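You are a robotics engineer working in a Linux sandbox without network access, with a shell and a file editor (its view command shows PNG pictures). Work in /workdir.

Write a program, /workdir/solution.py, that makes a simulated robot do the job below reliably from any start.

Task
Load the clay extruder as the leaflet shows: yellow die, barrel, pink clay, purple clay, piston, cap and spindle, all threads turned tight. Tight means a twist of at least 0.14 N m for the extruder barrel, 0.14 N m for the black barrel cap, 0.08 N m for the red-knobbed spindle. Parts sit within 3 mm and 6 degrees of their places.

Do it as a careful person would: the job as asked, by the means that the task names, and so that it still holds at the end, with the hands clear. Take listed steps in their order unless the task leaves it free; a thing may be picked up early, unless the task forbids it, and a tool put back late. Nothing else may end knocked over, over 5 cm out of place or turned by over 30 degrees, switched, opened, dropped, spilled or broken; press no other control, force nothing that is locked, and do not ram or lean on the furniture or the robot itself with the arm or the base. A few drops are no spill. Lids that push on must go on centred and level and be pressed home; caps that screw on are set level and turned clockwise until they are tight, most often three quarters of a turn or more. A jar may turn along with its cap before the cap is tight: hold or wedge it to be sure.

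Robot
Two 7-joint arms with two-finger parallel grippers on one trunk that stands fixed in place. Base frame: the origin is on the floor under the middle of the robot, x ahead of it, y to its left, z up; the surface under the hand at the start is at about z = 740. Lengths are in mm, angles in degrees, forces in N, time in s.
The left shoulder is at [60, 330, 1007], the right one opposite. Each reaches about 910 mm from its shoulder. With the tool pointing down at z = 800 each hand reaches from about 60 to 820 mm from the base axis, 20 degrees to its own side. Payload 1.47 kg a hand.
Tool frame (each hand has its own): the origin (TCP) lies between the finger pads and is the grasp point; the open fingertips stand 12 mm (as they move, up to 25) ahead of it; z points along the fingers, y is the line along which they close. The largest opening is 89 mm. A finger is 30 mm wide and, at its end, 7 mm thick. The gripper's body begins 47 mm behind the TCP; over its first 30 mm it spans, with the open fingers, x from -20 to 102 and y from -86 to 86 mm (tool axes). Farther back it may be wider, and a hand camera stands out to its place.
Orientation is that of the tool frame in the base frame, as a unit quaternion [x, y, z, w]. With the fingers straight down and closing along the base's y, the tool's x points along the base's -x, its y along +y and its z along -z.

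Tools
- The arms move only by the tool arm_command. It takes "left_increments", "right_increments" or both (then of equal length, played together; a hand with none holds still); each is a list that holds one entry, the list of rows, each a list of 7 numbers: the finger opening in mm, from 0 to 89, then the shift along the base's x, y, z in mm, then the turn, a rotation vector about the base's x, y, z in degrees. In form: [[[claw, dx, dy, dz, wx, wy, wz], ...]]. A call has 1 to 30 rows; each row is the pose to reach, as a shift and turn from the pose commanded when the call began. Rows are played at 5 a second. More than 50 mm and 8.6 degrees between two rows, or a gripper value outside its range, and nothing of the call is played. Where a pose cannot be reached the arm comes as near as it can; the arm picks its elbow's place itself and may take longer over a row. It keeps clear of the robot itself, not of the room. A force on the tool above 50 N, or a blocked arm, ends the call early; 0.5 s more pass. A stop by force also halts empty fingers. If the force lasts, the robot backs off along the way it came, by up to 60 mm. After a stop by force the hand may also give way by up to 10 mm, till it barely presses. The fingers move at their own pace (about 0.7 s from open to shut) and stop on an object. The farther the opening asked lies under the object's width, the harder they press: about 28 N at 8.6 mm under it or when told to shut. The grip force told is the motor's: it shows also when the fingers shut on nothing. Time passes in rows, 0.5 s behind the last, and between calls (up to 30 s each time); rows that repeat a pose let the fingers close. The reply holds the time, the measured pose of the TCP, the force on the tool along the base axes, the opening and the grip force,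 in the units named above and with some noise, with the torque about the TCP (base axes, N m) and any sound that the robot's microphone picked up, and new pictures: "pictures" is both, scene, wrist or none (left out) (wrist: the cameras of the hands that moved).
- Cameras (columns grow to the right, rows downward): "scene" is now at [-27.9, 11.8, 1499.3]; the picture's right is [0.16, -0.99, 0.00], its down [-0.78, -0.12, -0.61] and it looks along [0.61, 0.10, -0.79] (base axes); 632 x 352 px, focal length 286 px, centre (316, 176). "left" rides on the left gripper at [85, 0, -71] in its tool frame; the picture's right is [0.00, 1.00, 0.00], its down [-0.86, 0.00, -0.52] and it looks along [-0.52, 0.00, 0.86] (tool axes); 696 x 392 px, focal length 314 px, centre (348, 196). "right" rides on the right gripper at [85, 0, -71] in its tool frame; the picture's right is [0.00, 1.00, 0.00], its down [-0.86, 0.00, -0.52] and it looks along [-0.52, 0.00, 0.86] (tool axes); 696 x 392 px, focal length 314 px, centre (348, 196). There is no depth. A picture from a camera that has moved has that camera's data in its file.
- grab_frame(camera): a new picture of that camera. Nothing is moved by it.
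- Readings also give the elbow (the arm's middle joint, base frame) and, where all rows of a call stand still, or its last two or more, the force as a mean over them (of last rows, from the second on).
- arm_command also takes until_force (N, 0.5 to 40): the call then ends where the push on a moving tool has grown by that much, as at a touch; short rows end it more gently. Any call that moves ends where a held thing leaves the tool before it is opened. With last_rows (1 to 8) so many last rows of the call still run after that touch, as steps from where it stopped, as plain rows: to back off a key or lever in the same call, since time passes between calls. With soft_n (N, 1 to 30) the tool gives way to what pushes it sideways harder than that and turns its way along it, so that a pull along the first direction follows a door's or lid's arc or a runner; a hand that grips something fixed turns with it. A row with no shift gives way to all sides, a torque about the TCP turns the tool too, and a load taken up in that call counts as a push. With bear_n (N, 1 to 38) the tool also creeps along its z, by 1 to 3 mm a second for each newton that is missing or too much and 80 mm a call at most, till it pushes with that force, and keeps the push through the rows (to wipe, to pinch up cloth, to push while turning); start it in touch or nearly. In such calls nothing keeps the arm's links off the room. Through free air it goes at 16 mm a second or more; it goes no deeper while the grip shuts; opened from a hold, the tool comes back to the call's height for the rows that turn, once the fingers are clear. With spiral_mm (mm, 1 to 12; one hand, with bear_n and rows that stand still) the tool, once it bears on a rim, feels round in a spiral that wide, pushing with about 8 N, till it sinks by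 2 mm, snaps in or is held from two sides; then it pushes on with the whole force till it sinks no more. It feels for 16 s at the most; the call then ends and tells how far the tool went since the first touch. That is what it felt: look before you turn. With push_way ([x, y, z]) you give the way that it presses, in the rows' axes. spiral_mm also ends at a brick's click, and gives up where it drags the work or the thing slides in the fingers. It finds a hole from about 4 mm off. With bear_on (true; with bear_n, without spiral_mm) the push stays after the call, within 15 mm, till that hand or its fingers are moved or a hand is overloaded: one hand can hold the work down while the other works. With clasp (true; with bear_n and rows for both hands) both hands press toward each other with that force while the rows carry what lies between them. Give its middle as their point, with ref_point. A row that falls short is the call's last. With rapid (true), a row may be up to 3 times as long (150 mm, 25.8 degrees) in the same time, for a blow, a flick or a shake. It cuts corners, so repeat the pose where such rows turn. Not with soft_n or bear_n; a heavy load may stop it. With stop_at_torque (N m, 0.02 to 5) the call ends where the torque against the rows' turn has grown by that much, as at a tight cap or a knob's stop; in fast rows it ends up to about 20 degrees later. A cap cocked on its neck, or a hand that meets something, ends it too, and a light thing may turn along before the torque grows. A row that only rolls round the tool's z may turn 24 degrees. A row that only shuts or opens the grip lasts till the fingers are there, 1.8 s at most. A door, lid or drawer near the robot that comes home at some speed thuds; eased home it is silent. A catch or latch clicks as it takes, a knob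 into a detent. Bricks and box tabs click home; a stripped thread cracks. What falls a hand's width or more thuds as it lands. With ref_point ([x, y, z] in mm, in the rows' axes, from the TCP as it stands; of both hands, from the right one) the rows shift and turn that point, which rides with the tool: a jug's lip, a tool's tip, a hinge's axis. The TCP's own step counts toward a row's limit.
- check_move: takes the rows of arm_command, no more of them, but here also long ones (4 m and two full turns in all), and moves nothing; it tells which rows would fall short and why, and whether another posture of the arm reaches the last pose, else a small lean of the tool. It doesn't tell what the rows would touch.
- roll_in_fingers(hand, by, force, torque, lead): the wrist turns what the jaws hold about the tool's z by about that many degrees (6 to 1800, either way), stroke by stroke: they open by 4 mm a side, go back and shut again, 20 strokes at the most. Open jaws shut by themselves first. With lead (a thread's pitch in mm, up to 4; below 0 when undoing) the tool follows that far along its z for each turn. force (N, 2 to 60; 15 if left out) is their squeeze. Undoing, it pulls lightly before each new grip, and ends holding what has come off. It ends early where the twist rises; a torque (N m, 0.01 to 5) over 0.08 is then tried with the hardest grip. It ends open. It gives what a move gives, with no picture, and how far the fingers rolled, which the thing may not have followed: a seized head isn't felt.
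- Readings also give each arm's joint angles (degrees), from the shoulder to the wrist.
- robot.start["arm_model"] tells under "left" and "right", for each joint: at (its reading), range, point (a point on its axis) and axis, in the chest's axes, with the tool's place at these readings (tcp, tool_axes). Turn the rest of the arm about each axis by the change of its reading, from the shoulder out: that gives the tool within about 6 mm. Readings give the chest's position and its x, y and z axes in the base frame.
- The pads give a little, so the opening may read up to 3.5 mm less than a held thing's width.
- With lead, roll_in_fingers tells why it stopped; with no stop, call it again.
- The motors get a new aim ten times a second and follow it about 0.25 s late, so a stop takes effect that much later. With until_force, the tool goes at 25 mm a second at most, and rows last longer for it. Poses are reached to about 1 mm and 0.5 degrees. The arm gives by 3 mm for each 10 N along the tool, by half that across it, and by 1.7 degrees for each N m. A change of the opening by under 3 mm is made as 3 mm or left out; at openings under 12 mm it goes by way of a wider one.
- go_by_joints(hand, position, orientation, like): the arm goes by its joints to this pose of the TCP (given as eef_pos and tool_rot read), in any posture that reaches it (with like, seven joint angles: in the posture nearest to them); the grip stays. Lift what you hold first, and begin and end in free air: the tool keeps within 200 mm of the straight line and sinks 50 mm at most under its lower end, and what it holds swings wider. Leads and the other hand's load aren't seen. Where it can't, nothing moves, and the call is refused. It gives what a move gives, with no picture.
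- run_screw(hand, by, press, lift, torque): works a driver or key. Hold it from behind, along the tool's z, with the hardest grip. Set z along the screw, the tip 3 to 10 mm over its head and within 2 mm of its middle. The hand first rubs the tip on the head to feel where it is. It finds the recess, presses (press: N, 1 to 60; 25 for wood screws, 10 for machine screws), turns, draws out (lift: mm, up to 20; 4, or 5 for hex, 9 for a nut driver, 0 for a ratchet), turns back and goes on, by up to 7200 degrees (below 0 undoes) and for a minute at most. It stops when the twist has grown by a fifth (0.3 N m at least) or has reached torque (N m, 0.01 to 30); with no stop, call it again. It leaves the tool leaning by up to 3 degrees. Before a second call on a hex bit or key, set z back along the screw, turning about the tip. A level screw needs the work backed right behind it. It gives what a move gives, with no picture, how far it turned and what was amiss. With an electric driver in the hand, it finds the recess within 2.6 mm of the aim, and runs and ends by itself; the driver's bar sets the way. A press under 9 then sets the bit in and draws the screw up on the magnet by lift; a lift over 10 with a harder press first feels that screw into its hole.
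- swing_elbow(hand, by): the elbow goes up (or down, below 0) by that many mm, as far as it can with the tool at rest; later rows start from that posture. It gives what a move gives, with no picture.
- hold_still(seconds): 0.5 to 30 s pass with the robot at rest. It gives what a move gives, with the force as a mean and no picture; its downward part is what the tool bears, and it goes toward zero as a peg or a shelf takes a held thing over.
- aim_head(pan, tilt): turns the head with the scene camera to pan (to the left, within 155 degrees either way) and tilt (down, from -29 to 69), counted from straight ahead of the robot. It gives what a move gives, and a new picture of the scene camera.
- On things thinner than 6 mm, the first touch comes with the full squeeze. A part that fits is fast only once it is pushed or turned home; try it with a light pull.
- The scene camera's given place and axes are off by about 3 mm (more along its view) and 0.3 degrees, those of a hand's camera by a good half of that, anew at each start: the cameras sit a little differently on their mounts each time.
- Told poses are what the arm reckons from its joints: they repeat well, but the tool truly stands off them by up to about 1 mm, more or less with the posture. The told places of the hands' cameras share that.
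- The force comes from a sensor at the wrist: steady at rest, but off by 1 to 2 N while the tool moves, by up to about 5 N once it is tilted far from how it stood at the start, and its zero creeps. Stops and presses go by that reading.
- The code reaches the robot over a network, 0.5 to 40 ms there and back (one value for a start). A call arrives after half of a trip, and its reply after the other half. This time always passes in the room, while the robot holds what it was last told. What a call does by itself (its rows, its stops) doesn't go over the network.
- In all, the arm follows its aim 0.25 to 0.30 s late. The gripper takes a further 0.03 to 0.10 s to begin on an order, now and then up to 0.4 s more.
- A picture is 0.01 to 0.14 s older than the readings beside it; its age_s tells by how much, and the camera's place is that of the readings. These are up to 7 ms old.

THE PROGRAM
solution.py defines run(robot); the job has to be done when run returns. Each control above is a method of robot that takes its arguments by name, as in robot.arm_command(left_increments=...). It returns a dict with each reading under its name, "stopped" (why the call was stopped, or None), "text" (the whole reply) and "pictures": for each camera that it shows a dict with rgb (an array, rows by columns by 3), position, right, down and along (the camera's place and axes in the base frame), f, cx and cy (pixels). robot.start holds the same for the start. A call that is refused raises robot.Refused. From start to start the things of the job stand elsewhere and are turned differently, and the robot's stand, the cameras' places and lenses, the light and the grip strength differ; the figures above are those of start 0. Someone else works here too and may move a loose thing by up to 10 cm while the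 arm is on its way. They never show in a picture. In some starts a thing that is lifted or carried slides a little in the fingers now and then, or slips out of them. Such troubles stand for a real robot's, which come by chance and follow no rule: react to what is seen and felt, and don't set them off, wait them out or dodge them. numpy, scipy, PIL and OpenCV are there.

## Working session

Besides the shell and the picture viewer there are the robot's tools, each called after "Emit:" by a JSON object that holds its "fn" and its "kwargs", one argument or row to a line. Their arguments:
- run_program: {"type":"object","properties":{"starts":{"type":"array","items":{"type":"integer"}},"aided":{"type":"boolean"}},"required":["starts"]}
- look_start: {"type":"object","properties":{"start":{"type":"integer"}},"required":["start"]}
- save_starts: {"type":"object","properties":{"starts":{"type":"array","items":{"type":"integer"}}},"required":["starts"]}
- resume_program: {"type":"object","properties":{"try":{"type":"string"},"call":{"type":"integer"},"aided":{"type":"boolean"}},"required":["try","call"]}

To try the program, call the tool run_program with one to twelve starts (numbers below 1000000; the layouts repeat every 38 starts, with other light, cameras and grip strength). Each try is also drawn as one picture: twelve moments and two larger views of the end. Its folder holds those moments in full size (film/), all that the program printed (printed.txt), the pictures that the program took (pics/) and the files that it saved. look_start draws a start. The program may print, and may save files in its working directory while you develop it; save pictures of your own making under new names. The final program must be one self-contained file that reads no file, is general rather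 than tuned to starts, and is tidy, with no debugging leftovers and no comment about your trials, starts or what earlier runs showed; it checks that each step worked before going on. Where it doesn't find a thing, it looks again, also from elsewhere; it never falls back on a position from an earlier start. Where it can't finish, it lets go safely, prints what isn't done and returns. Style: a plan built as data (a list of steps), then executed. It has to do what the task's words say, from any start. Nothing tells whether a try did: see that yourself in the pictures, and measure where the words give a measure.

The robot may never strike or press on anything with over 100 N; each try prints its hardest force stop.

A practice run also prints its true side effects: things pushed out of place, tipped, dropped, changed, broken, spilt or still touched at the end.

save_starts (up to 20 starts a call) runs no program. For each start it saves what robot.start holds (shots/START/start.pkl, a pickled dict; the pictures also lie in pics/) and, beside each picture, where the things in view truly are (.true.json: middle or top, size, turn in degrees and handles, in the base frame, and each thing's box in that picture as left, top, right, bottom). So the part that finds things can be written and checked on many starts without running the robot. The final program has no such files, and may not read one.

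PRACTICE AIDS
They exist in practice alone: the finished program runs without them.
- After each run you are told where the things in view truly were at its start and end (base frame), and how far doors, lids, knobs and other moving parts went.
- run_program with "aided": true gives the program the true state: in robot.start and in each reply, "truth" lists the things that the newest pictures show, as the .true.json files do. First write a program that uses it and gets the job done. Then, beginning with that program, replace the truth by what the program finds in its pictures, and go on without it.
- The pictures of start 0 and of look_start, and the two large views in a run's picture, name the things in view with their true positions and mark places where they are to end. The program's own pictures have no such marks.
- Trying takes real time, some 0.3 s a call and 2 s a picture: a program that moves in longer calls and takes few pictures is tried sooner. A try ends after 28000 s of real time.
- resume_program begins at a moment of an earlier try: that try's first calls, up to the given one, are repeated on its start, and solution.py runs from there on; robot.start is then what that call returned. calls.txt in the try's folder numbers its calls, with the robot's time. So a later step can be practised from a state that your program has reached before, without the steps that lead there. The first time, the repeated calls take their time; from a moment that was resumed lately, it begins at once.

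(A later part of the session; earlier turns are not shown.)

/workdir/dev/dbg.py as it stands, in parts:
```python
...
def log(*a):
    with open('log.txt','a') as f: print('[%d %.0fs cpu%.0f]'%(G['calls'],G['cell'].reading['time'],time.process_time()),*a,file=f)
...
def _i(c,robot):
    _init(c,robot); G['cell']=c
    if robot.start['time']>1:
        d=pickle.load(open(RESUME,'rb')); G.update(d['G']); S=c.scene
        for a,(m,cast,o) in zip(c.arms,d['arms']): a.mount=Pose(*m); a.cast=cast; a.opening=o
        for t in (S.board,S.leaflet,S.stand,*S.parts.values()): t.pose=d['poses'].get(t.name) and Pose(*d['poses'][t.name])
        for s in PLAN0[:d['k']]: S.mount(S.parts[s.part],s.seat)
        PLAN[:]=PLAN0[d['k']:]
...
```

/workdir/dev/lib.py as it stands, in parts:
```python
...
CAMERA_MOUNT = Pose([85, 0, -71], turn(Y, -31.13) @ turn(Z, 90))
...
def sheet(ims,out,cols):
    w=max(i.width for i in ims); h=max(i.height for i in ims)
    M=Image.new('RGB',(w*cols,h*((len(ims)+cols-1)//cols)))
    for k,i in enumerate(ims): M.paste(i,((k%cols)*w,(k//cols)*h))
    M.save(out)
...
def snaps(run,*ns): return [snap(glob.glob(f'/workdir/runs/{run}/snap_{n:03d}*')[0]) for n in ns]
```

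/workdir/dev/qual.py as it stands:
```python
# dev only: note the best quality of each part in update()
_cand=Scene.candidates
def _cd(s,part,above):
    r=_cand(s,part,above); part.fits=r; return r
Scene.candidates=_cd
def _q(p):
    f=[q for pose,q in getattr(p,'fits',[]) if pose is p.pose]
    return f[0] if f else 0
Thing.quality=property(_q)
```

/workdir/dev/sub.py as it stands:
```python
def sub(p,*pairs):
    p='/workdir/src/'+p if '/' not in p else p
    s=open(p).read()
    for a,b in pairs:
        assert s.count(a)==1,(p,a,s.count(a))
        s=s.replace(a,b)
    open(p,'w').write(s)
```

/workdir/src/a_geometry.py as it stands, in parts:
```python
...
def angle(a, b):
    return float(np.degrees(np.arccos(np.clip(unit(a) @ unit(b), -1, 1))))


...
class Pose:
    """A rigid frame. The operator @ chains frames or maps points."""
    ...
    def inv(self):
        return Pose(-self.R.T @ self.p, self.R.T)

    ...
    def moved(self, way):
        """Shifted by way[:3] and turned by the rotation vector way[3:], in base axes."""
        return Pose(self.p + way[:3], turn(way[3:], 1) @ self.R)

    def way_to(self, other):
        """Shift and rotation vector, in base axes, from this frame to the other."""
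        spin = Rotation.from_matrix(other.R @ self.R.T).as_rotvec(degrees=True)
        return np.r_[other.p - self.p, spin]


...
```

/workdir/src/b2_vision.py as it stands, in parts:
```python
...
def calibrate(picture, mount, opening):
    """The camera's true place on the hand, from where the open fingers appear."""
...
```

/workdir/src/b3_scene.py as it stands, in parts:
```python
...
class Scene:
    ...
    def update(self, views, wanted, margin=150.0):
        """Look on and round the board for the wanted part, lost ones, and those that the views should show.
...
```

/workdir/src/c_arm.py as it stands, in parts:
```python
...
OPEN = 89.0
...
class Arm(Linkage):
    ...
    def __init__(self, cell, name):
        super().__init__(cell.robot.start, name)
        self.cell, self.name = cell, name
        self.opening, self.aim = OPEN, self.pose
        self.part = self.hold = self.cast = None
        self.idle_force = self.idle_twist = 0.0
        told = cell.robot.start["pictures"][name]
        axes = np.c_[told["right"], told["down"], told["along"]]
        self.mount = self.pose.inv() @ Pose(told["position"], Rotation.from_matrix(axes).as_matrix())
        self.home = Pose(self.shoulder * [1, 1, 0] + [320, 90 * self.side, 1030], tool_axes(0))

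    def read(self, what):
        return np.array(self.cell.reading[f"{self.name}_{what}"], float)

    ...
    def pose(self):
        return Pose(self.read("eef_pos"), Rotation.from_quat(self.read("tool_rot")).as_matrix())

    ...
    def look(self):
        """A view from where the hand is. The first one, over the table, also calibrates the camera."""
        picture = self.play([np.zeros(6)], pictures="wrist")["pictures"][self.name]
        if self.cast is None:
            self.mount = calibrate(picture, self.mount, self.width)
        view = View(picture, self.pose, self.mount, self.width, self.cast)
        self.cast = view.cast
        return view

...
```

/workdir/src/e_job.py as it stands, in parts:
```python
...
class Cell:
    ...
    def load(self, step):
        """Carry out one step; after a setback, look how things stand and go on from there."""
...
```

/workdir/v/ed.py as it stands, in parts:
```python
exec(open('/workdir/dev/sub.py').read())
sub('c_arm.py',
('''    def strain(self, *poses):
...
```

Emit:
{"fn": "run_program", "kwargs": {
  "starts": [119,121,123,124,125,128,129,131,134,138,139,147],
  "aided": true
}}

```text
start 119: the program ran to its end; ended at 1233 s after 479 calls; force stops 0; side effects: none; picture: runs/033_start119/film.png
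truly, at the start (base frame, mm): yellow hair die middle [751.0, 111.0, 751.0], turned 44.0 degrees; pink clay slug middle [479.0, -189.0, 760.0], turned 126.0 degrees; purple clay slug middle [450.0, -132.0, 760.0], turned 29.0 degrees; brass piston middle [458.0, -42.0, 757.0], turned 4.0 degrees; extruder barrel middle [727.0, -280.0, 768.0], turned -37.0 degrees; black barrel cap middle [469.0, 10.0, 758.0], turned 21.0 degrees; red-knobbed spindle middle [580.0, -295.0, 760.0], turned 62.0 degrees; extruder stand middle [581.0, -50.0, 783.0], turned -90.0 degrees; brown work board middle [595.0, -50.0, 759.0], turned -90.0 degrees; green rope die middle [640.0, 105.0, 754.0], turned -90.0 degrees; red ribbon die middle [695.0, 135.0, 754.0], turned -90.0 degrees; extruder leaflet middle [886.0, 16.0, 873.0], turned -89.0 degrees
truly, at the end (base frame, mm): extruder barrel middle [575.0, -51.0, 847.0], turned 176.0 degrees; black barrel cap middle [575.0, -51.0, 888.0], turned 1.0 degrees; red-knobbed spindle middle [575.0, -51.0, 920.0], turned -11.0 degrees; clay doughnut middle [540.0, 530.0, 749.0], turned 90.0 degrees; charm tin middle [550.0, 620.0, 750.0], turned -100.0 degrees
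Setback: the yellow die slipped out of the fingers.
Loaded: yellow die.
Loaded: barrel.
Loaded: pink clay.
Loaded: purple clay.
Loaded: piston.
Loaded: cap.
Loaded: spindle.

start 121: the program ran to its end; ended at 2380 s after 1332 calls; force stops 0; side effects: none; picture: runs/033_start121/film.png
truly, at the start (base frame, mm): yellow hair die middle [720.0, 30.0, 754.0], turned -8.0 degrees; pink clay slug middle [501.0, -188.0, 760.0], turned -116.0 degrees; purple clay slug middle [503.0, -95.0, 760.0], turned -94.0 degrees; brass piston middle [455.0, -209.0, 757.0], turned 60.0 degrees; extruder barrel middle [694.0, -137.0, 768.0], turned 2.0 degrees; black barrel cap middle [429.0, -136.0, 754.0], turned -178.0 degrees; red-knobbed spindle middle [604.0, -344.0, 760.0], turned -72.0 degrees; green rope die middle [640.0, 55.0, 754.0], turned -90.0 degrees; extruder stand middle [581.0, -100.0, 783.0], turned -90.0 degrees; red ribbon die middle [695.0, 85.0, 754.0], turned -90.0 degrees; brown work board middle [595.0, -100.0, 759.0], turned -90.0 degrees
truly, at the end (base frame, mm): brass piston middle [455.0, -209.0, 757.0], turned 60.0 degrees; extruder barrel middle [575.0, -100.0, 847.0], turned -72.0 degrees; black barrel cap middle [429.0, -136.0, 754.0], turned -178.0 degrees; red-knobbed spindle middle [604.0, -344.0, 760.0], turned -72.0 degrees; clay doughnut middle [540.0, 480.0, 749.0], turned 90.0 degrees; charm tin middle [550.0, 570.0, 750.0], turned -100.0 degrees
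Setback: the yellow die does not show from close by.
Setback: the yellow die does not show from close by.
Setback: the yellow die does not show from close by.
Loaded: yellow die.
Loaded: barrel.
Setback: the pink clay is no longer where it was.
Loaded: pink clay.
Setback: the purple clay slipped out of the fingers.
Setback: the purple clay is nowhere to be seen.
Setback: the purple clay is nowhere to be seen.
Setback: the purple clay is nowhere to be seen.
Setback: the purple clay is nowhere to be seen.
Setback: the purple clay is nowhere to be seen.
Setback: the purple clay is nowhere to be seen.
Setback: the purple clay is nowhere to be seen.
Setback: the purple clay is nowhere to be seen.
Setback: the purple clay is nowhere to be seen.
Setback: the purple clay is nowhere to be seen.
Setback: the purple clay is nowhere to be seen.
Giving up: the purple clay could not be loaded. Not done: purple clay, piston, cap, spindle.

start 123: the program ran to its end; ended at 1334 s after 541 calls; force stops 0; side effects: none; picture: runs/033_start123/film.png
truly, at the start (base frame, mm): yellow hair die middle [750.0, 131.0, 752.0], turned -87.0 degrees; pink clay slug middle [462.0, 35.0, 760.0], turned 83.0 degrees; purple clay slug middle [420.0, -129.0, 751.0], turned 51.0 degrees; brass piston middle [424.0, -174.0, 748.0], turned 165.0 degrees; extruder barrel middle [711.0, -94.0, 768.0], turned -92.0 degrees; black barrel cap middle [454.0, 88.0, 758.0], turned 40.0 degrees; red-knobbed spindle middle [609.0, -379.0, 751.0], turned -49.0 degrees; extruder stand middle [581.0, -50.0, 783.0], turned -90.0 degrees; green rope die middle [640.0, 105.0, 754.0], turned -90.0 degrees; brown work board middle [595.0, -50.0, 759.0], turned -90.0 degrees; red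 ribbon die middle [695.0, 135.0, 754.0], turned -90.0 degrees
truly, at the end (base frame, mm): extruder barrel middle [574.0, -50.0, 847.0], turned 178.0 degrees; black barrel cap middle [574.0, -50.0, 888.0], turned -178.0 degrees; red-knobbed spindle middle [574.0, -50.0, 920.0], turned -7.0 degrees; clay doughnut middle [540.0, 530.0, 749.0], turned 90.0 degrees; charm tin middle [550.0, 620.0, 750.0], turned -100.0 degrees
Setback: the yellow die is no longer where it was.
Loaded: yellow die.
Loaded: barrel.
Loaded: pink clay.
Setback: the purple clay slipped out of the fingers.
Loaded: purple clay.
Loaded: piston.
Loaded: cap.
Loaded: spindle.

start 124: the program ran to its end; ended at 1324 s after 544 calls; force stops 0; side effects: none; picture: runs/033_start124/film.png
truly, at the start (base frame, mm): yellow hair die middle [744.0, 144.0, 754.0], turned -158.0 degrees; pink clay slug middle [463.0, -150.0, 760.0], turned -137.0 degrees; purple clay slug middle [456.0, 41.0, 760.0], turned -38.0 degrees; brass piston middle [502.0, 161.0, 757.0], turned -143.0 degrees; extruder barrel middle [616.0, -140.0, 768.0], turned 36.0 degrees; black barrel cap middle [430.0, 201.0, 754.0], turned 82.0 degrees; red-knobbed spindle middle [610.0, -206.0, 760.0], turned -60.0 degrees; extruder stand middle [581.0, 50.0, 783.0], turned -90.0 degrees; brown work board middle [595.0, 50.0, 759.0], turned -90.0 degrees; green rope die middle [640.0, 205.0, 754.0], turned -90.0 degrees; red ribbon die middle [695.0, 235.0, 754.0], turned -90.0 degrees
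truly, at the end (base frame, mm): extruder barrel middle [575.0, 49.0, 847.0], turned -65.0 degrees; black barrel cap middle [575.0, 49.0, 888.0], turned -140.0 degrees; red-knobbed spindle middle [575.0, 49.0, 920.0], turned 125.0 degrees; clay doughnut middle [540.0, 630.0, 749.0], turned 90.0 degrees; green rope die middle [640.0, 205.0, 754.0], turned -90.0 degrees; charm tin middle [550.0, 720.0, 750.0], turned -100.0 degrees
Setback: the yellow die does not sit right.
Loaded: yellow die.
Setback: the barrel is not screwed home.
Loaded: barrel.
Loaded: pink clay.
Loaded: purple clay.
Loaded: piston.
Loaded: cap.
Loaded: spindle.

start 125: the program ran to its end; ended at 1212 s after 483 calls; force stops 0; side effects: none; picture: runs/033_start125/film.png
truly, at the start (base frame, mm): yellow hair die middle [743.0, 69.0, 754.0], turned -85.0 degrees; pink clay slug middle [452.0, -88.0, 760.0], turned 29.0 degrees; purple clay slug middle [450.0, -179.0, 760.0], turned -154.0 degrees; brass piston middle [491.0, -58.0, 757.0], turned -94.0 degrees; extruder barrel middle [699.0, -257.0, 768.0], turned 142.0 degrees; black barrel cap middle [472.0, 20.0, 758.0], turned 6.0 degrees; red-knobbed spindle middle [612.0, -331.0, 760.0], turned 171.0 degrees; extruder stand middle [581.0, -50.0, 783.0], turned -90.0 degrees; brown work board middle [595.0, -50.0, 759.0], turned -90.0 degrees; green rope die middle [640.0, 105.0, 754.0], turned -90.0 degrees
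truly, at the end (base frame, mm): extruder barrel middle [575.0, -50.0, 847.0], turned -158.0 degrees; black barrel cap middle [575.0, -50.0, 888.0], turned -93.0 degrees; red-knobbed spindle middle [575.0, -50.0, 920.0], turned 115.0 degrees; clay doughnut middle [540.0, 530.0, 749.0], turned 90.0 degrees; charm tin middle [550.0, 620.0, 750.0], turned -100.0 degrees
Loaded: yellow die.
Loaded: barrel.
Loaded: pink clay.
Loaded: purple clay.
Loaded: piston.
Loaded: cap.
Loaded: spindle.

start 128: the program ran to its end; ended at 1184 s after 471 calls; force stops 0; side effects: none; picture: runs/033_start128/film.png
truly, at the start (base frame, mm): yellow hair die middle [694.0, -165.0, 754.0], turned -174.0 degrees; pink clay slug middle [424.0, -285.0, 751.0], turned -123.0 degrees; purple clay slug middle [456.0, -12.0, 760.0], turned -36.0 degrees; brass piston middle [526.0, -372.0, 757.0], turned -7.0 degrees; extruder barrel middle [720.0, -277.0, 768.0], turned 135.0 degrees; black barrel cap middle [508.0, 189.0, 758.0], turned 50.0 degrees; red-knobbed spindle middle [695.0, -357.0, 760.0], turned 22.0 degrees; extruder stand middle [581.0, -100.0, 783.0], turned -90.0 degrees; green rope die middle [640.0, 55.0, 754.0], turned -90.0 degrees; brown work board middle [595.0, -100.0, 759.0], turned -90.0 degrees; red ribbon die middle [695.0, 85.0, 754.0], turned -90.0 degrees
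truly, at the end (base frame, mm): extruder barrel middle [575.0, -100.0, 847.0], turned -106.0 degrees; black barrel cap middle [575.0, -100.0, 888.0], turned -55.0 degrees; red-knobbed spindle middle [575.0, -100.0, 920.0], turned 78.0 degrees; clay doughnut middle [540.0, 480.0, 749.0], turned 90.0 degrees; charm tin middle [550.0, 570.0, 750.0], turned -100.0 degrees
Loaded: yellow die.
Loaded: barrel.
Setback: the pink clay is no longer where it was.
Loaded: pink clay.
Loaded: purple clay.
Loaded: piston.
Loaded: cap.
Loaded: spindle.

start 129: the program ran to its end; ended at 1232 s after 488 calls; force stops 0; side effects: none; picture: runs/033_start129/film.png
truly, at the start (base frame, mm): yellow hair die middle [587.0, 87.0, 754.0], turned 94.0 degrees; pink clay slug middle [461.0, -61.0, 760.0], turned -71.0 degrees; purple clay slug middle [470.0, -23.0, 760.0], turned -144.0 degrees; brass piston middle [482.0, -287.0, 757.0], turned 31.0 degrees; extruder barrel middle [730.0, 131.0, 768.0], turned 97.0 degrees; black barrel cap middle [446.0, 78.0, 758.0], turned -90.0 degrees; red-knobbed spindle middle [587.0, -230.0, 760.0], turned 68.0 degrees; green rope die middle [640.0, 155.0, 754.0], turned -90.0 degrees; extruder stand middle [581.0, 0.0, 783.0], turned -90.0 degrees; brown work board middle [595.0, 0.0, 759.0], turned -90.0 degrees; red ribbon die middle [695.0, 185.0, 754.0], turned -90.0 degrees
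truly, at the end (base frame, mm): extruder barrel middle [575.0, 0.0, 847.0], turned 135.0 degrees; black barrel cap middle [575.0, 0.0, 888.0], turned -90.0 degrees; red-knobbed spindle middle [575.0, 0.0, 920.0], turned 64.0 degrees; clay doughnut middle [540.0, 580.0, 749.0], turned 90.0 degrees; charm tin middle [550.0, 670.0, 750.0], turned -100.0 degrees
Loaded: yellow die.
Loaded: barrel.
Loaded: pink clay.
Loaded: purple clay.
Loaded: piston.
Loaded: cap.
Loaded: spindle.

start 131: the program ran to its end; ended at 1303 s after 518 calls; force stops 0; side effects: none; picture: runs/033_start131/film.png
truly, at the start (base frame, mm): yellow hair die middle [582.0, 199.0, 754.0], turned -101.0 degrees; pink clay slug middle [449.0, 115.0, 760.0], turned -57.0 degrees; purple clay slug middle [423.0, -73.0, 751.0], turned 34.0 degrees; brass piston middle [522.0, 233.0, 757.0], turned -78.0 degrees; extruder barrel middle [749.0, -64.0, 764.0], turned 62.0 degrees; black barrel cap middle [510.0, 309.0, 758.0], turned 35.0 degrees; red-knobbed spindle middle [745.0, -175.0, 756.0], turned 24.0 degrees; extruder stand middle [581.0, 50.0, 783.0], turned -90.0 degrees; green rope die middle [640.0, 205.0, 754.0], turned -90.0 degrees; brown work board middle [595.0, 50.0, 759.0], turned -90.0 degrees; red ribbon die middle [695.0, 235.0, 754.0], turned -90.0 degrees
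truly, at the end (base frame, mm): extruder barrel middle [575.0, 50.0, 847.0], turned 169.0 degrees; black barrel cap middle [575.0, 50.0, 888.0], turned -78.0 degrees; red-knobbed spindle middle [575.0, 50.0, 920.0], turned 9.0 degrees; clay doughnut middle [540.0, 630.0, 749.0], turned 90.0 degrees; green rope die middle [640.0, 205.0, 754.0], turned -90.0 degrees; charm tin middle [550.0, 720.0, 750.0], turned -100.0 degrees
Loaded: yellow die.
Loaded: barrel.
Loaded: pink clay.
Loaded: purple clay.
Loaded: piston.
Loaded: cap.
Setback: the spindle does not show from close by.
Setback: the spindle does not show from close by.
Loaded: spindle.

start 134: the program ran to its end; ended at 1197 s after 463 calls; force stops 0; side effects: none; picture: runs/033_start134/film.png
truly, at the start (base frame, mm): yellow hair die middle [750.0, 105.0, 752.0], turned 112.0 degrees; pink clay slug middle [534.0, 396.0, 760.0], turned 58.0 degrees; purple clay slug middle [528.0, -194.0, 760.0], turned -58.0 degrees; brass piston middle [481.0, 24.0, 757.0], turned -18.0 degrees; extruder barrel middle [661.0, -69.0, 768.0], turned 180.0 degrees; black barrel cap middle [553.0, 222.0, 758.0], turned -2.0 degrees; red-knobbed spindle middle [699.0, -139.0, 760.0], turned 125.0 degrees; extruder stand middle [581.0, 100.0, 783.0], turned -90.0 degrees; brown work board middle [595.0, 100.0, 759.0], turned -90.0 degrees; green rope die middle [640.0, 255.0, 754.0], turned -90.0 degrees
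truly, at the end (base frame, mm): extruder barrel middle [575.0, 100.0, 847.0], turned 104.0 degrees; black barrel cap middle [575.0, 100.0, 888.0], turned 53.0 degrees; red-knobbed spindle middle [575.0, 100.0, 920.0], turned 57.0 degrees; green rope die middle [640.0, 255.0, 754.0], turned -90.0 degrees; clay doughnut middle [540.0, 680.0, 749.0], turned 90.0 degrees; red ribbon die middle [695.0, 285.0, 754.0], turned -90.0 degrees
Loaded: yellow die.
Loaded: barrel.
Loaded: pink clay.
Loaded: purple clay.
Loaded: piston.
Loaded: cap.
Loaded: spindle.

start 138: the program ran to its end; ended at 3957 s after 2063 calls; force stops 0; side effects: none; picture: runs/033_start138/film.png
truly, at the start (base frame, mm): yellow hair die middle [751.0, 64.0, 751.0], turned 127.0 degrees; pink clay slug middle [470.0, 311.0, 760.0], turned 135.0 degrees; purple clay slug middle [485.0, 24.0, 760.0], turned 40.0 degrees; brass piston middle [417.0, -56.0, 748.0], turned 149.0 degrees; extruder barrel middle [705.0, -131.0, 768.0], turned 61.0 degrees; black barrel cap middle [532.0, 328.0, 758.0], turned 28.0 degrees; red-knobbed spindle middle [696.0, -213.0, 760.0], turned 133.0 degrees; extruder stand middle [581.0, 50.0, 783.0], turned -90.0 degrees; green rope die middle [640.0, 205.0, 754.0], turned -90.0 degrees; brown work board middle [595.0, 50.0, 759.0], turned -90.0 degrees; red ribbon die middle [695.0, 235.0, 754.0], turned -90.0 degrees
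truly, at the end (base frame, mm): pink clay slug middle [470.0, 311.0, 760.0], turned 135.0 degrees; purple clay slug middle [485.0, 24.0, 760.0], turned 40.0 degrees; brass piston middle [417.0, -56.0, 748.0], turned 149.0 degrees; extruder barrel middle [572.0, 51.0, 847.0], turned -114.0 degrees; black barrel cap middle [532.0, 328.0, 758.0], turned 28.0 degrees; red-knobbed spindle middle [696.0, -213.0, 760.0], turned 133.0 degrees; clay doughnut middle [540.0, 630.0, 749.0], turned 90.0 degrees; green rope die middle [640.0, 205.0, 754.0], turned -90.0 degrees; charm tin middle [550.0, 720.0, 750.0], turned -100.0 degrees
Setback: the fingers did not close on the yellow die.
Setback: the yellow die does not sit right.
Loaded: yellow die.
Setback: the barrel is not screwed home.
Setback: the barrel is not screwed home.
Setback: the barrel is nowhere to be seen.
Setback: the barrel is not screwed home.
Setback: the barrel is nowhere to be seen.
Setback: the barrel is nowhere to be seen.
Setback: the barrel is nowhere to be seen.
Setback: the barrel does not show from close by.
Setback: the barrel is stuck.
Setback: the barrel does not show from close by.
Setback: the barrel is nowhere to be seen.
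Setback: the barrel does not show from close by.
Giving up: the barrel could not be loaded. Not done: barrel, pink clay, purple clay, piston, cap, spindle.

start 139: the program ran to its end; ended at 1300 s after 513 calls; force stops 0; side effects: none; picture: runs/033_start139/film.png
truly, at the start (base frame, mm): yellow hair die middle [642.0, 162.0, 754.0], turned 136.0 degrees; pink clay slug middle [477.0, -145.0, 760.0], turned 34.0 degrees; purple clay slug middle [485.0, -15.0, 760.0], turned -46.0 degrees; brass piston middle [516.0, -156.0, 757.0], turned -102.0 degrees; extruder barrel middle [754.0, -59.0, 763.0], turned -31.0 degrees; black barrel cap middle [473.0, 212.0, 758.0], turned 27.0 degrees; red-knobbed spindle middle [658.0, -229.0, 760.0], turned -165.0 degrees; extruder stand middle [581.0, 50.0, 783.0], turned -90.0 degrees; green rope die middle [640.0, 205.0, 754.0], turned -90.0 degrees; brown work board middle [595.0, 50.0, 759.0], turned -90.0 degrees; red ribbon die middle [695.0, 235.0, 754.0], turned -90.0 degrees
truly, at the end (base frame, mm): extruder barrel middle [575.0, 50.0, 847.0], turned 128.0 degrees; black barrel cap middle [575.0, 50.0, 888.0], turned -48.0 degrees; red-knobbed spindle middle [575.0, 50.0, 920.0], turned 85.0 degrees; clay doughnut middle [540.0, 630.0, 749.0], turned 90.0 degrees; green rope die middle [640.0, 205.0, 754.0], turned -90.0 degrees; charm tin middle [550.0, 720.0, 750.0], turned -100.0 degrees
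Loaded: yellow die.
Loaded: barrel.
Loaded: pink clay.
Loaded: purple clay.
Loaded: piston.
Loaded: cap.
Loaded: spindle.

start 147: the program ran to its end; ended at 1297 s after 509 calls; force stops 0; side effects: none; picture: runs/033_start147/film.png
truly, at the start (base frame, mm): yellow hair die middle [739.0, 50.0, 754.0], turned 2.0 degrees; pink clay slug middle [495.0, -138.0, 760.0], turned -168.0 degrees; purple clay slug middle [432.0, 70.0, 749.0], turned 90.0 degrees; brass piston middle [418.0, -46.0, 748.0], turned 127.0 degrees; extruder barrel middle [618.0, -62.0, 768.0], turned -114.0 degrees; black barrel cap middle [440.0, 187.0, 757.0], turned 99.0 degrees; red-knobbed spindle middle [605.0, -281.0, 751.0], turned -39.0 degrees; green rope die middle [640.0, 205.0, 754.0], turned -90.0 degrees; extruder stand middle [581.0, 50.0, 783.0], turned -90.0 degrees; brown work board middle [595.0, 50.0, 759.0], turned -90.0 degrees; red ribbon die middle [695.0, 235.0, 754.0], turned -90.0 degrees
truly, at the end (base frame, mm): extruder barrel middle [575.0, 50.0, 847.0], turned -124.0 degrees; black barrel cap middle [575.0, 50.0, 888.0], turned -129.0 degrees; red-knobbed spindle middle [575.0, 50.0, 920.0], turned 95.0 degrees; clay doughnut middle [540.0, 630.0, 749.0], turned 90.0 degrees; green rope die middle [640.0, 205.0, 754.0], turned -90.0 degrees; charm tin middle [550.0, 720.0, 750.0], turned -100.0 degrees
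Loaded: yellow die.
Loaded: barrel.
Setback: the pink clay is no longer where it was.
Loaded: pink clay.
Loaded: purple clay.
Setback: the piston slipped out of the fingers.
Loaded: piston.
Loaded: cap.
Loaded: spindle.
```

```bash
cd /workdir
cat > lg <<'E'
#!/bin/bash
# ./lg run from to
grep -v '^\[[0-9]* [0-9]*s cpu[0-9]*\]       \(tighten\|enter\|held_fast\|press\)' /workdir/runs/$1/log.txt | sed -n "${2:-1},${3:-999}p" | cut -c1-${4:-200}
E
chmod +x lg; ./lg 033_start138 1 75; echo; ./lg 033_start121 1 20;  ./lg 033_start121 | grep -A14 "STEP 3"
```

```text
[0 0s cpu0] ==== STEP 0 yellow die
[25 39s cpu11] survey {'yellow die': '0.61', 'barrel': '0.48', 'pink clay': '0.90', 'purple clay': '0.59', 'piston': '0.65', 'cap': '1.00', 'spindle': None, 'green die': '0.75', 'red die': '0.84'} sta
[35 71s cpu14] locate yellow die [748.9  63.2 755.6] t116.8 q0.56 true ([751.0, 64.0, 751.0], 38) lost ['spindle']
[35 71s cpu14] grasp NONE True
[35 71s cpu27] grasp False left c798 lean18 pit105 w24 o7 h[-15.1   0.   24. ]
[35 71s cpu28] grasp NONE True
[40 96s cpu28]    stand-off q0.35 [0.2 0.5 0. ]
[42 101s cpu28] FAILED in pick the fingers did not close on the yellow die
[72 152s cpu39] survey {'yellow die': '0.61', 'barrel': '0.49', 'pink clay': '0.90', 'purple clay': '0.55', 'piston': '0.64', 'cap': '1.00', 'spindle': None, 'green die': '0.69', 'red die': '0.87'} st
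[82 184s cpu42] locate yellow die [763.9  51.6 745.7] t0.0 q0.59 true ([764.0, 52.0, 745.0], 0) lost ['spindle']
[82 184s cpu45] grasp True left c279 lean15 pit15 w24 o16 h[ 2.1  0.  25.3]
[87 197s cpu45]    stand-off q0.87 [ 0.6 -0.3  0. ]
[90 205s cpu45] picked yellow die w 22.7 28.1 hold [ 2.5 -0.  25.7] [-14.9  -0.2 -55.3]
[103 235s cpu48]    fits 0.85 0.80 0.42 0.77 0.77 0.74 0.81
[103 235s cpu48] watch [575.4  47.6 832. ] t0.1 true ([576.0, 48.0, 833.0], 0) hold [ 2.9 -0.  26. ] [-15.   -0.1 -55.3] stand [574.5  49.8 817. ] ([581.0, 50.0, 783.0], 0)
[106 239s cpu48] enter True [ 0.3 -0.2  0.4]
[120 264s cpu49]    fits 0.59 0.58 0.55 0.48 0.57 0.47
[120 264s cpu49] inspect None [574.5  51.3 820.6] t7.4 true ([575.0, 51.0, 819.0], 0) stand [575.   49.7 817. ]
[126 274s cpu50]    fits 0.61 0.59 0.41 0.48 0.53 0.52
[126 274s cpu50] inspect 0.7001999197691475 [575.1  52.3 819.7] t4.8 true ([575.0, 51.0, 819.0], 0) stand [575.2  49.9 817. ]
[126 274s cpu50] ==== STEP 1 barrel
[135 296s cpu54] locate barrel [ 704.8 -130.6  768.4] t96.6 q0.82 true ([705.0, -131.0, 768.0], 96) lost []
[135 296s cpu56] grasp True right c99 lean22 pit75 w29 o16 h[ 0.1  0.  17.3]
[140 308s cpu56]    stand-off q0.83 [0.4 0.6 0. ]
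[143 316s cpu56] picked barrel w 28.8 27.9 hold [ 0.3 -0.  17.4] [-55.4   0.  -14.7]
[157 344s cpu58]    fits 0.47 0.42 0.40 0.38 0.43 0.27 0.28
[157 344s cpu58] watch [577.1  51.5 877.9] t0.8 true ([576.0, 50.0, 877.0], 0) hold [-1.7 -0.9 19.3] [-55.5  -0.  -14.1] stand [574.2  50.3 817. ] ([581.0, 50.0, 783.0], 0)
[161 351s cpu58] enter True [1.7 1.  1.8]
[177 382s cpu60]    fits 0.44 0.47 0.29 0.24 0.29 0.24
[177 382s cpu60] inspect 5.397697733940504 [574.9  52.3 852.4] t1.3 true ([574.0, 50.0, 853.0], 0) stand [573.5  51.2 817. ]
[188 468s cpu60]    roll ['fingers rolled: 900.0', 'strokes: 7']
[189 480s cpu60]    roll ['fingers rolled: 1.0', 'strokes: 2', 'stopped: the twist at the wrist rose to the torque asked for']
[189 480s cpu60]       stop tighten roll_in_fingers the twist at the wrist rose to the torque asked for
[193 486s cpu60] tighten True
[203 503s cpu61]    fits 0.41 0.44 0.23 0.15 0.26 0.26
[203 503s cpu61] inspect None None true ([574.0, 51.0, 847.0], 0) stand [573.4  51.  817. ]
[203 503s cpu61] FAILED in screw the barrel is not screwed home
[207 510s cpu63]    fits 0.41 0.49 0.25 0.15 0.23 0.27
[207 510s cpu63] inspect 0.012001387225495819 [574.2  52.3 847. ] t0.7 true ([574.0, 51.0, 847.0], 0) stand [573.2  51.2 817. ]
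[218 541s cpu63]    roll ['fingers rolled: 1.0', 'strokes: 2', 'stopped: the twist at the wrist rose to the torque asked for']
[218 541s cpu63]       stop tighten roll_in_fingers the twist at the wrist rose to the torque asked for
[221 545s cpu63] tighten True
[231 564s cpu65]    fits 0.36 0.39 0.24 0.15 0.26 0.25
[231 564s cpu65] inspect None None true ([574.0, 51.0, 847.0], 0) stand [573.2  51.  817. ]
[231 564s cpu65] FAILED in screw the barrel is not screwed home
[240 579s cpu66]    fits 0.37 0.40 0.24 0.18 0.23 0.25
[240 579s cpu66] inspect None None true ([574.0, 51.0, 847.0], 0) stand [573.4  49.6 817. ]
[328 733s cpu96] survey {'barrel': '0.47', 'pink clay': '0.62', 'purple clay': '0.41', 'piston': '0.69', 'cap': '0.60', 'spindle': '0.55', 'green die': '0.64', 'red die': '0.58'} stand [575.1  50.  81
[425 917s cpu129] survey {'barrel': '0.59', 'pink clay': '0.57', 'purple clay': '0.52', 'piston': '0.72', 'cap': '0.58', 'spindle': '0.59', 'green die': '0.69', 'red die': '0.68'} stand [574.8  49.6 8
[522 1102s cpu159] FAILED in survey the barrel is nowhere to be seen
[522 1102s cpu159] FAILED in locate the barrel is nowhere to be seen
[532 1132s cpu161]    fits 0.40 0.46 0.23 0.14 0.24 0.25
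[532 1132s cpu161] inspect -0.220057094560957 [574.5  51.9 846.8] t1.0 true ([574.0, 51.0, 847.0], 0) stand [573.5  50.4 817. ]
[543 1161s cpu161]    roll ['fingers rolled: 1.0', 'strokes: 2', 'stopped: the twist at the wrist rose to the torque asked for']
[543 1161s cpu161]       stop tighten roll_in_fingers the twist at the wrist rose to the torque asked for
[546 1165s cpu161] tighten True
[556 1184s cpu162]    fits 0.42 0.45 0.21 0.15 0.25 0.26
[556 1184s cpu162] inspect None None true ([574.0, 51.0, 847.0], 0) stand [573.4  50.8 817. ]
[556 1184s cpu162] FAILED in screw the barrel is not screwed home
[561 1191s cpu164]    fits 0.42 0.40 0.23 0.16 0.24 0.27
[561 1191s cpu164] inspect None None true ([574.0, 51.0, 847.0], 0) stand [573.4  50.9 817. ]
[649 1340s cpu191] survey {'barrel': '0.59', 'pink clay': '0.49', 'purple clay': '0.54', 'piston': '0.69', 'cap': '0.52', 'spindle': '0.56', 'green die': '0.65', 'red die': '0.59'} stand [574.5  50.  
[747 1520s cpu221] FAILED in survey the barrel is nowhere to be seen
[747 1520s cpu221] FAILED in locate the barrel is nowhere to be seen
[758 1550s cpu222]    fits 0.37 0.43 0.19 0.13 0.25 0.29
[758 1550s cpu222] inspect None None true ([574.0, 51.0, 847.0], 0) stand [573.6  50.1 817. ]
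[847 1705s cpu250] FAILED in survey the barrel is nowhere to be seen
[847 1705s cpu250] FAILED in locate the barrel is nowhere to be seen
[857 1734s cpu252]    fits 0.35 0.28 0.28 0.22 0.15 0.16
[857 1734s cpu252] inspect None None true ([574.0, 51.0, 847.0], 0) stand [572.7  49.9 817. ]
[944 1884s cpu278] FAILED in survey the barrel is nowhere to be seen
[944 1884s cpu278] FAILED in locate the barrel is nowhere to be seen
[954 1913s cpu280]    fits 0.38 0.38 0.21 0.15 0.23 0.27
[954 1913s cpu280] inspect None None true ([574.0, 51.0, 847.0], 0) stand [573.3  49.9 817. ]
[1043 2064s cpu304] survey {'barrel': '0.49', 'pink clay': '0.62', 'purple clay': '0.51', 'piston': '0.71', 'cap': '0.60', 'spindle': '0.57', 'green die': '0.65', 'red die': '0.59'} stand [574.9  49.8

[0 0s cpu0] ==== STEP 0 yellow die
[25 40s cpu9] survey {'yellow die': '0.85', 'barrel': '0.69', 'pink clay': '0.87', 'purple clay': '0.91', 'piston': '0.89', 'cap': '0.86', 'spindle': '0.77', 'green die': '0.88', 'red die': '0.92'} st
[45 88s cpu17] FAILED in locate the yellow die does not show from close by
[64 121s cpu22] FAILED in locate the yellow die does not show from close by
[84 156s cpu28] FAILED in locate the yellow die does not show from close by
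[96 176s cpu32] locate yellow die [719.9  31.2 754.5] t0.0 q0.87 true ([720.0, 30.0, 754.0], 0) lost ['piston']
[96 176s cpu49] grasp True left c261 lean60 pit60 w24 o16 h[-15.    0.   22.6]
[101 202s cpu49]    stand-off q0.89 [-0.3  0.1 -0. ]
[104 210s cpu49] picked yellow die w 23.2 22.0 hold [-15.   -0.3  22.7] [ 49.7  -0.2 -28.5]
[115 232s cpu51]    fits 0.92 0.87 0.87 0.88 0.86 0.89 0.88
[115 232s cpu51] watch [ 575.1 -100.4  832.3] t0.3 true ([575.0, -100.0, 832.0], 1) hold [-14.6   0.4  24. ] [ 49.8  -0.2 -28.4] stand [ 575.4 -100.2  816.9] ([581.0, -100.0, 783.0], 0)
[118 236s cpu51] enter True [-0.3  0.  -0.7]
[134 268s cpu52]    fits 0.96 0.96 0.84 0.90 0.86 0.91
[134 268s cpu52] inspect 0.6373845946685606 [ 574.4 -100.8  819.6] t0.4 true ([575.0, -100.0, 819.0], 0) stand [ 574.8 -100.6  816.9]
[134 268s cpu52] ==== STEP 1 barrel
[141 281s cpu55] locate barrel [ 693.7 -137.3  767.9] t96.0 q0.85 true ([694.0, -137.0, 768.0], 96) lost ['piston']
[141 281s cpu56] grasp True right c110 lean6 pit90 w29 o16 h[-0.1  0.  17.2]
[146 291s cpu56]    stand-off q0.80 [-0.4  0.2  0. ]
[149 298s cpu56] picked barrel w 28.7 21.5 hold [ 0.  -0.1 17.2] [57.3 -0.1  0.1]
[162 327s cpu58]    fits 0.69 0.40 0.45 0.37 0.65 0.25 0.31
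[264 602s cpu83] ==== STEP 3 purple clay
[271 614s cpu85] locate purple clay [502.5 -95.  760. ] t0.0 q0.97 true ([503.0, -95.0, 760.0], 0) lost []
[271 614s cpu102] grasp True right c76 lean15 pit15 w19 o16 h[ 2.1  0.  25.4]
[275 639s cpu102]    stand-off q0.97 [ 0.8 -0.   0. ]
[278 646s cpu102] picked purple clay w 18.8 6.0 hold [ 2.1  0.2 25.8] [-14.7  -0.1 -55.4]
[282 655s cpu102] FAILED in insert the purple clay slipped out of the fingers
[381 809s cpu127] FAILED in survey the purple clay is nowhere to be seen
[381 809s cpu127] FAILED in locate the purple clay is nowhere to be seen
[475 963s cpu150] FAILED in survey the purple clay is nowhere to be seen
[475 963s cpu150] FAILED in locate the purple clay is nowhere to be seen
[570 1118s cpu171] FAILED in survey the purple clay is nowhere to be seen
[570 1118s cpu171] FAILED in locate the purple clay is nowhere to be seen
[663 1270s cpu191] FAILED in survey the purple clay is nowhere to be seen
[663 1270s cpu191] FAILED in locate the purple clay is nowhere to be seen
[757 1426s cpu212] FAILED in survey the purple clay is nowhere to be seen
```

```bash
cd /workdir; ls runs/033_start138 | grep snap | head -36 | tr '\n' ' '; cat > v/a.py <<'E'
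exec(open('/workdir/dev/lib.py').read())
vs=snaps('033_start138',0,2,4,5)
sheet([Image.fromarray(v.rgb.astype('uint8')) for v in vs],'/workdir/v/a.png',2)
for v in vs: print(v.s['hand'],(CAMERA_MOUNT.inv()@Pose(*v.s['mount'])).p,v.f,v.cast)
E
python v/a.py
```

```text
snap_000_survey.pkl snap_001_survey.pkl snap_002_survey.pkl snap_003_survey.pkl snap_004_locate.pkl snap_005_locate.pkl snap_006_pick.pkl snap_007_locate.pkl snap_008_locate.pkl snap_009_survey.pkl snap_010_survey.pkl snap_011_survey.pkl snap_012_survey.pkl snap_013_locate.pkl snap_014_locate.pkl snap_015_pick.pkl snap_016_watch.pkl snap_017_watch.pkl snap_018_inspect.pkl snap_019_inspect.pkl snap_020_inspect.pkl snap_021_inspect.pkl snap_022_locate.pkl snap_023_locate.pkl snap_024_pick.pkl snap_025_watch.pkl snap_026_watch.pkl snap_027_inspect.pkl snap_028_inspect.pkl snap_029_inspect.pkl snap_030_inspect.pkl snap_031_inspect.pkl snap_032_inspect.pkl snap_033_inspect.pkl snap_034_inspect.pkl snap_035_inspect.pkl left [-0.65  2.04 -0.99] 314.2 [ 0.03 -0.12]
right [-0.28  0.35 -2.5 ] 314.2 [ 0.07 -0.14]
left [-0.65  2.04 -0.99] 314.2 [ 0.03 -0.12]
left [-0.65  2.04 -0.99] 314.2 [ 0.03 -0.12]
```

View /workdir/v/a.png

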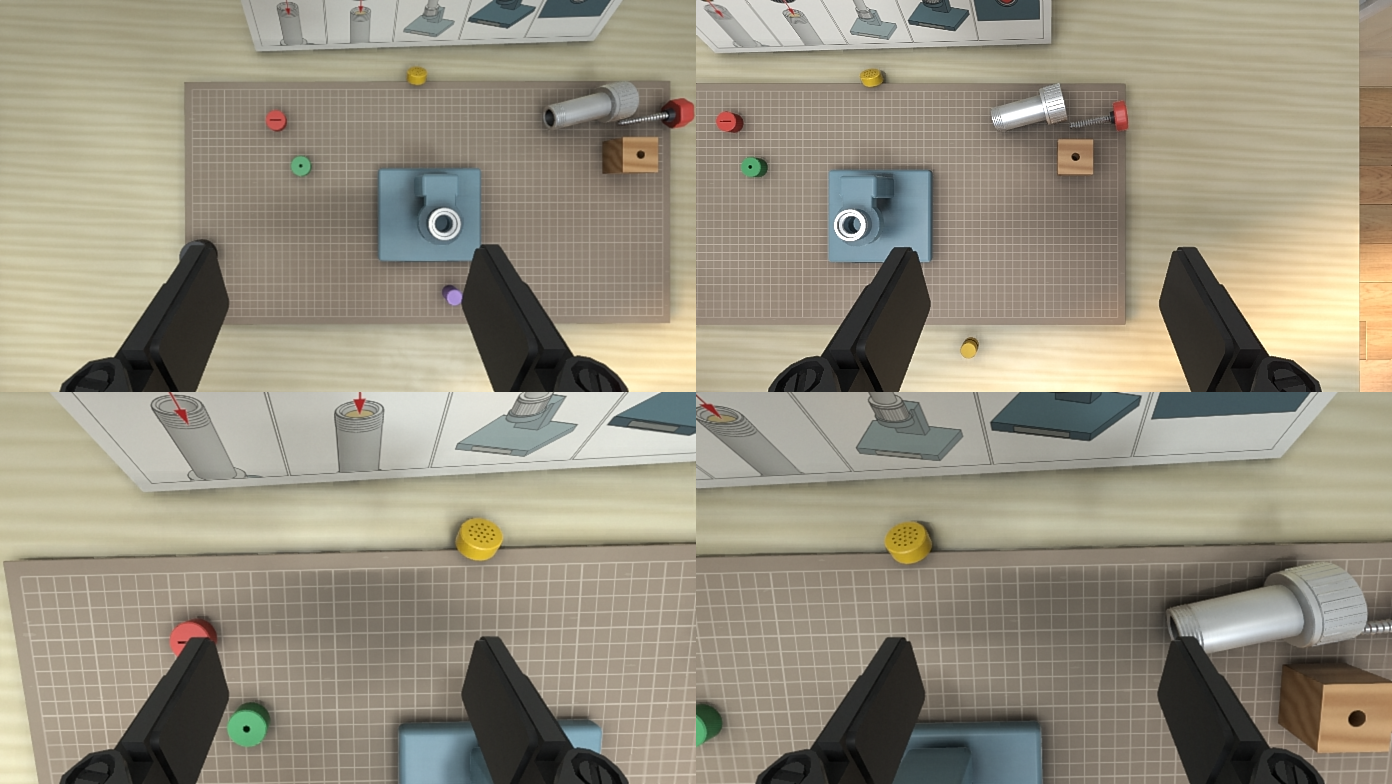

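```bash
cd /workdir; ls runs/033_start138/pics | head -5; cat > v/a.py <<'E'
exec(open('/workdir/dev/lib.py').read())
def err(a,b):
    w=a.way_to(b); pts=np.array([[x,y,220] for x in(-80,80) for y in(-60,20)])
    return np.linalg.norm(a@pts-b@pts,axis=1).max()
for r in sorted(glob.glob('/workdir/runs/033_*')):
    S=[pickle.load(open(f,'rb')) for f in sorted(glob.glob(r+'/snap*'))[:60]]
    line=r[-8:]
    for h in('left','right'):
        ss=[s for s in S if s['hand']==h and s['width']>88][:14]
        P=ss[0]['pic']; ax=np.c_[P['right'],P['down'],P['along']]
        m0=Pose(*ss[0]['pose']).inv()@Pose(P['position'],Rotation.from_matrix(ax).as_matrix())
        ms=[calibrate(s['pic'],m0,s['width']) for s in ss]
        d=np.median([m0.way_to(m) for m in ms],0); ref=m0.moved(d)
        mx=lambda k: calibrate(dict(P,rgb=np.max([s['pic']['rgb'] for s in k],0)),m0,ss[0]['width'])
        line+=' | %s used %.1f singles %s max2 %.1f max6 %.1f'%(h[0],err(Pose(*ss[0]['mount']),ref),np.sort([err(m,ref) for m in ms])[[len(ms)//2,-2,-1]].round(1),err(mx(ss[:2]),ref),err(mx(ss[:6]),ref))
    print(line,flush=True)
E
python v/a.py
```

```text
000_left.json
000_left.png
000_right.json
000_right.png
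000_scene.json
start119 | l used 0.4 singles [0.2 0.3 0.8] max2 0.2 max6 0.2 | r used 0.3 singles [0.1 0.1 0.2] max2 0.1 max6 0.1
start121 | l used 0.2 singles [0.1 0.1 0.2] max2 0.1 max6 0.1 | r used 0.1 singles [0.1 0.1 0.2] max2 0.1 max6 0.1
start123 | l used 0.1 singles [0.2 0.3 0.5] max2 0.1 max6 0.1 | r used 0.3 singles [0.2 0.4 0.4] max2 0.1 max6 0.1
start124 | l used 0.2 singles [0.1 0.3 0.3] max2 0.2 max6 0.2 | r used 0.3 singles [0.3 0.9 0.9] max2 0.2 max6 0.1
start125 | l used 0.2 singles [0.1 0.2 0.4] max2 0.2 max6 0.2 | r used 0.1 singles [0.1 0.2 0.2] max2 0.1 max6 0.0
start128 | l used 0.4 singles [0.2 0.3 2. ] max2 0.3 max6 0.2 | r used 0.7 singles [0.1 0.6 0.9] max2 0.1 max6 0.1
start129 | l used 0.4 singles [0.2 0.4 0.4] max2 0.2 max6 0.2 | r used 0.2 singles [0.2 0.6 0.6] max2 0.3 max6 0.1
start131 | l used 0.0 singles [0.2 0.3 0.5] max2 0.2 max6 0.2 | r used 0.2 singles [0.1 0.2 0.6] max2 0.1 max6 0.1
start134 | l used 0.5 singles [0.2 0.4 0.4] max2 0.3 max6 0.4 | r used 0.3 singles [0.1 0.2 0.2] max2 0.1 max6 0.1
start138 | l used 1.7 singles [0.1 1.5 1.7] max2 0.1 max6 0.1 | r used 0.2 singles [0.1 0.2 0.3] max2 0.1 max6 0.0
start139 | l used 0.3 singles [0.1 0.3 0.3] max2 0.1 max6 0.1 | r used 0.1 singles [0.1 0.2 0.2] max2 0.1 max6 0.1
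start147 | l used 0.4 singles [0.3 0.4 0.4] max2 0.1 max6 0.1 | r used 0.3 singles [0.1 0.4 0.4] max2 0.1 max6 0.1
```

```bash
cd /workdir; python - <<'E'
exec(open('/workdir/dev/sub.py').read())
sub('c_arm.py',
('''        self.mount = self.pose.inv() @ Pose(told["position"], Rotation.from_matrix(axes).as_matrix())
''','''        self.mount = self.told_mount = self.pose.inv() @ Pose(told["position"], Rotation.from_matrix(axes).as_matrix())
        self.backdrops = [told["rgb"]] * (self.width > OPEN - 1)
'''),
('''        """A view from where the hand is. The first one, over the table, also calibrates the camera."""
''','''        """A view from where the hand is. The first ones, over the table, also calibrate the camera."""
'''),
('''        if self.cast is None:
            self.mount = calibrate(picture, self.mount, self.width)
''','''        if len(self.backdrops) < 3:
            self.backdrops.append(picture["rgb"])
            self.mount = calibrate({**picture, "rgb": np.max(self.backdrops, 0)}, self.told_mount, self.width)
'''))
sub('/workdir/dev/dbg.py',("a.cast=cast; a.opening=o","a.cast=cast; a.opening=o; a.backdrops=[0]*3"))
E
ls runs/033_start121 | grep snap | head -24 | tr '\n' ' ';  ./lg 033_start131 | grep -A8 "STEP 6"; ls runs/033_start131 | grep snap | tail -26 | tr '\n' ' '; cat > v/a.py <<'E'
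exec(open('/workdir/dev/lib.py').read())
ims=[]
vs=snaps('033_start121',4,5); S=vs[0].S; print({n:p.pose and p.pose.p for n,p in S.parts.items()})
S.update(vs,S.parts['yellow die'])
for n in('yellow die','piston'):
    p=S.parts[n]; print(n,p.pose and p.pose.p,[(a.p.round(),round(angle(a.z,Z)),round(float(q),2)) for a,q in p.fits])
vs+=snaps('033_start121',6,7)
sheet([Image.fromarray(v.rgb.astype('uint8')) for v in vs],'/workdir/v/a.png',2)
E
python v/a.py
```

```text
snap_000_survey.pkl snap_001_survey.pkl snap_002_survey.pkl snap_003_survey.pkl snap_004_locate.pkl snap_005_locate.pkl snap_006_locate.pkl snap_007_locate.pkl snap_008_locate.pkl snap_009_locate.pkl snap_010_locate.pkl snap_011_locate.pkl snap_012_locate.pkl snap_013_locate.pkl snap_014_locate.pkl snap_015_locate.pkl snap_016_locate.pkl snap_017_locate.pkl snap_018_locate.pkl snap_019_locate.pkl snap_020_locate.pkl snap_021_locate.pkl snap_022_locate.pkl snap_023_locate.pkl [403 997s cpu127] ==== STEP 6 spindle
[422 1038s cpu134] FAILED in locate the spindle does not show from close by
[437 1066s cpu140] FAILED in locate the spindle does not show from close by
[452 1094s cpu146] locate spindle [ 745.6 -176.7  756.3] t67.5 q0.80 true ([745.0, -177.0, 756.0], 67) lost []
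[452 1094s cpu148] grasp True right c98 lean23 pit45 w34 o16 h[21.2  0.  38.1]
[456 1103s cpu148]    stand-off q0.80 [ 0.1 -0.1  0. ]
[459 1110s cpu148] picked spindle w 33.6 26.9 hold [21.3 -0.6 37.9] [-40.3  -0.1 -40.7]
[470 1130s cpu150]    fits 0.44 0.36 0.32 0.43 0.28 0.38 0.29
[470 1130s cpu150] watch [577.9  50.4 933.7] t0.5 true ([578.0, 51.0, 934.0], 2) hold [25.3 -0.9 44. ] [-40.    0.1 -41. ] stand [575.4  50.2 817. ] ([581.0, 50.0, 783.0], 0)
snap_052_inspect.pkl snap_053_locate.pkl snap_054_locate.pkl snap_055_locate.pkl snap_056_locate.pkl snap_057_locate.pkl snap_058_locate.pkl snap_059_locate.pkl snap_060_locate.pkl snap_061_locate.pkl snap_062_locate.pkl snap_063_locate.pkl snap_064_locate.pkl snap_065_locate.pkl snap_066_locate.pkl snap_067_locate.pkl snap_068_locate.pkl snap_069_locate.pkl snap_070_locate.pkl snap_071_pick.pkl snap_072_watch.pkl snap_073_watch.pkl snap_074_inspect.pkl snap_075_inspect.pkl snap_076_inspect.pkl snap_077_inspect.pkl {'yellow die': array([719.58,  30.51, 754.44]), 'barrel': array([ 694.27, -137.14,  767.58]), 'pink clay': array([ 500.79, -187.45,  760.  ]), 'purple clay': array([502.54, -94.49, 759.86]), 'piston': array([ 454.37, -208.73,  756.96]), 'cap': array([ 428.07, -135.7 ,  753.83]), 'spindle': array([ 603.58, -344.81,  760.66]), 'green die': array([639.36,  55.43, 754.3 ]), 'red die': array([694.39,  85.37, 754.41])}
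yellow die [845.43 127.32 751.9 ] [(array([720.,  31., 755.]), 0, 0.89), (array([809., 108., 746.]), 0, 0.2), (array([802.,  18., 745.]), 0, 0.2), (array([804.,  47., 746.]), 0, 0.19), (array([720.,  32., 761.]), 83, 0.36), (array([721.,  32., 761.]), 87, 0.37), (array([845., 127., 752.]), 89, 0.57), (array([845., 127., 752.]), 89, 0.55), (array([720.,  31., 755.]), 1, 0.86)]
piston [719.75  30.94 758.55] [(array([720.,  31., 757.]), 0, 0.45), (array([807., 110., 748.]), 0, 0.24), (array([799.,  -3., 748.]), 0, 0.23), (array([850., 125., 748.]), 0, 0.19), (array([720.,  31., 759.]), 91, 0.41), (array([720.,  31., 759.]), 90, 0.56), (array([805., 110., 750.]), 90, 0.25), (array([805., 110., 750.]), 90, 0.24), (array([ 454., -209.,  757.]), 0, 0.0)]
```

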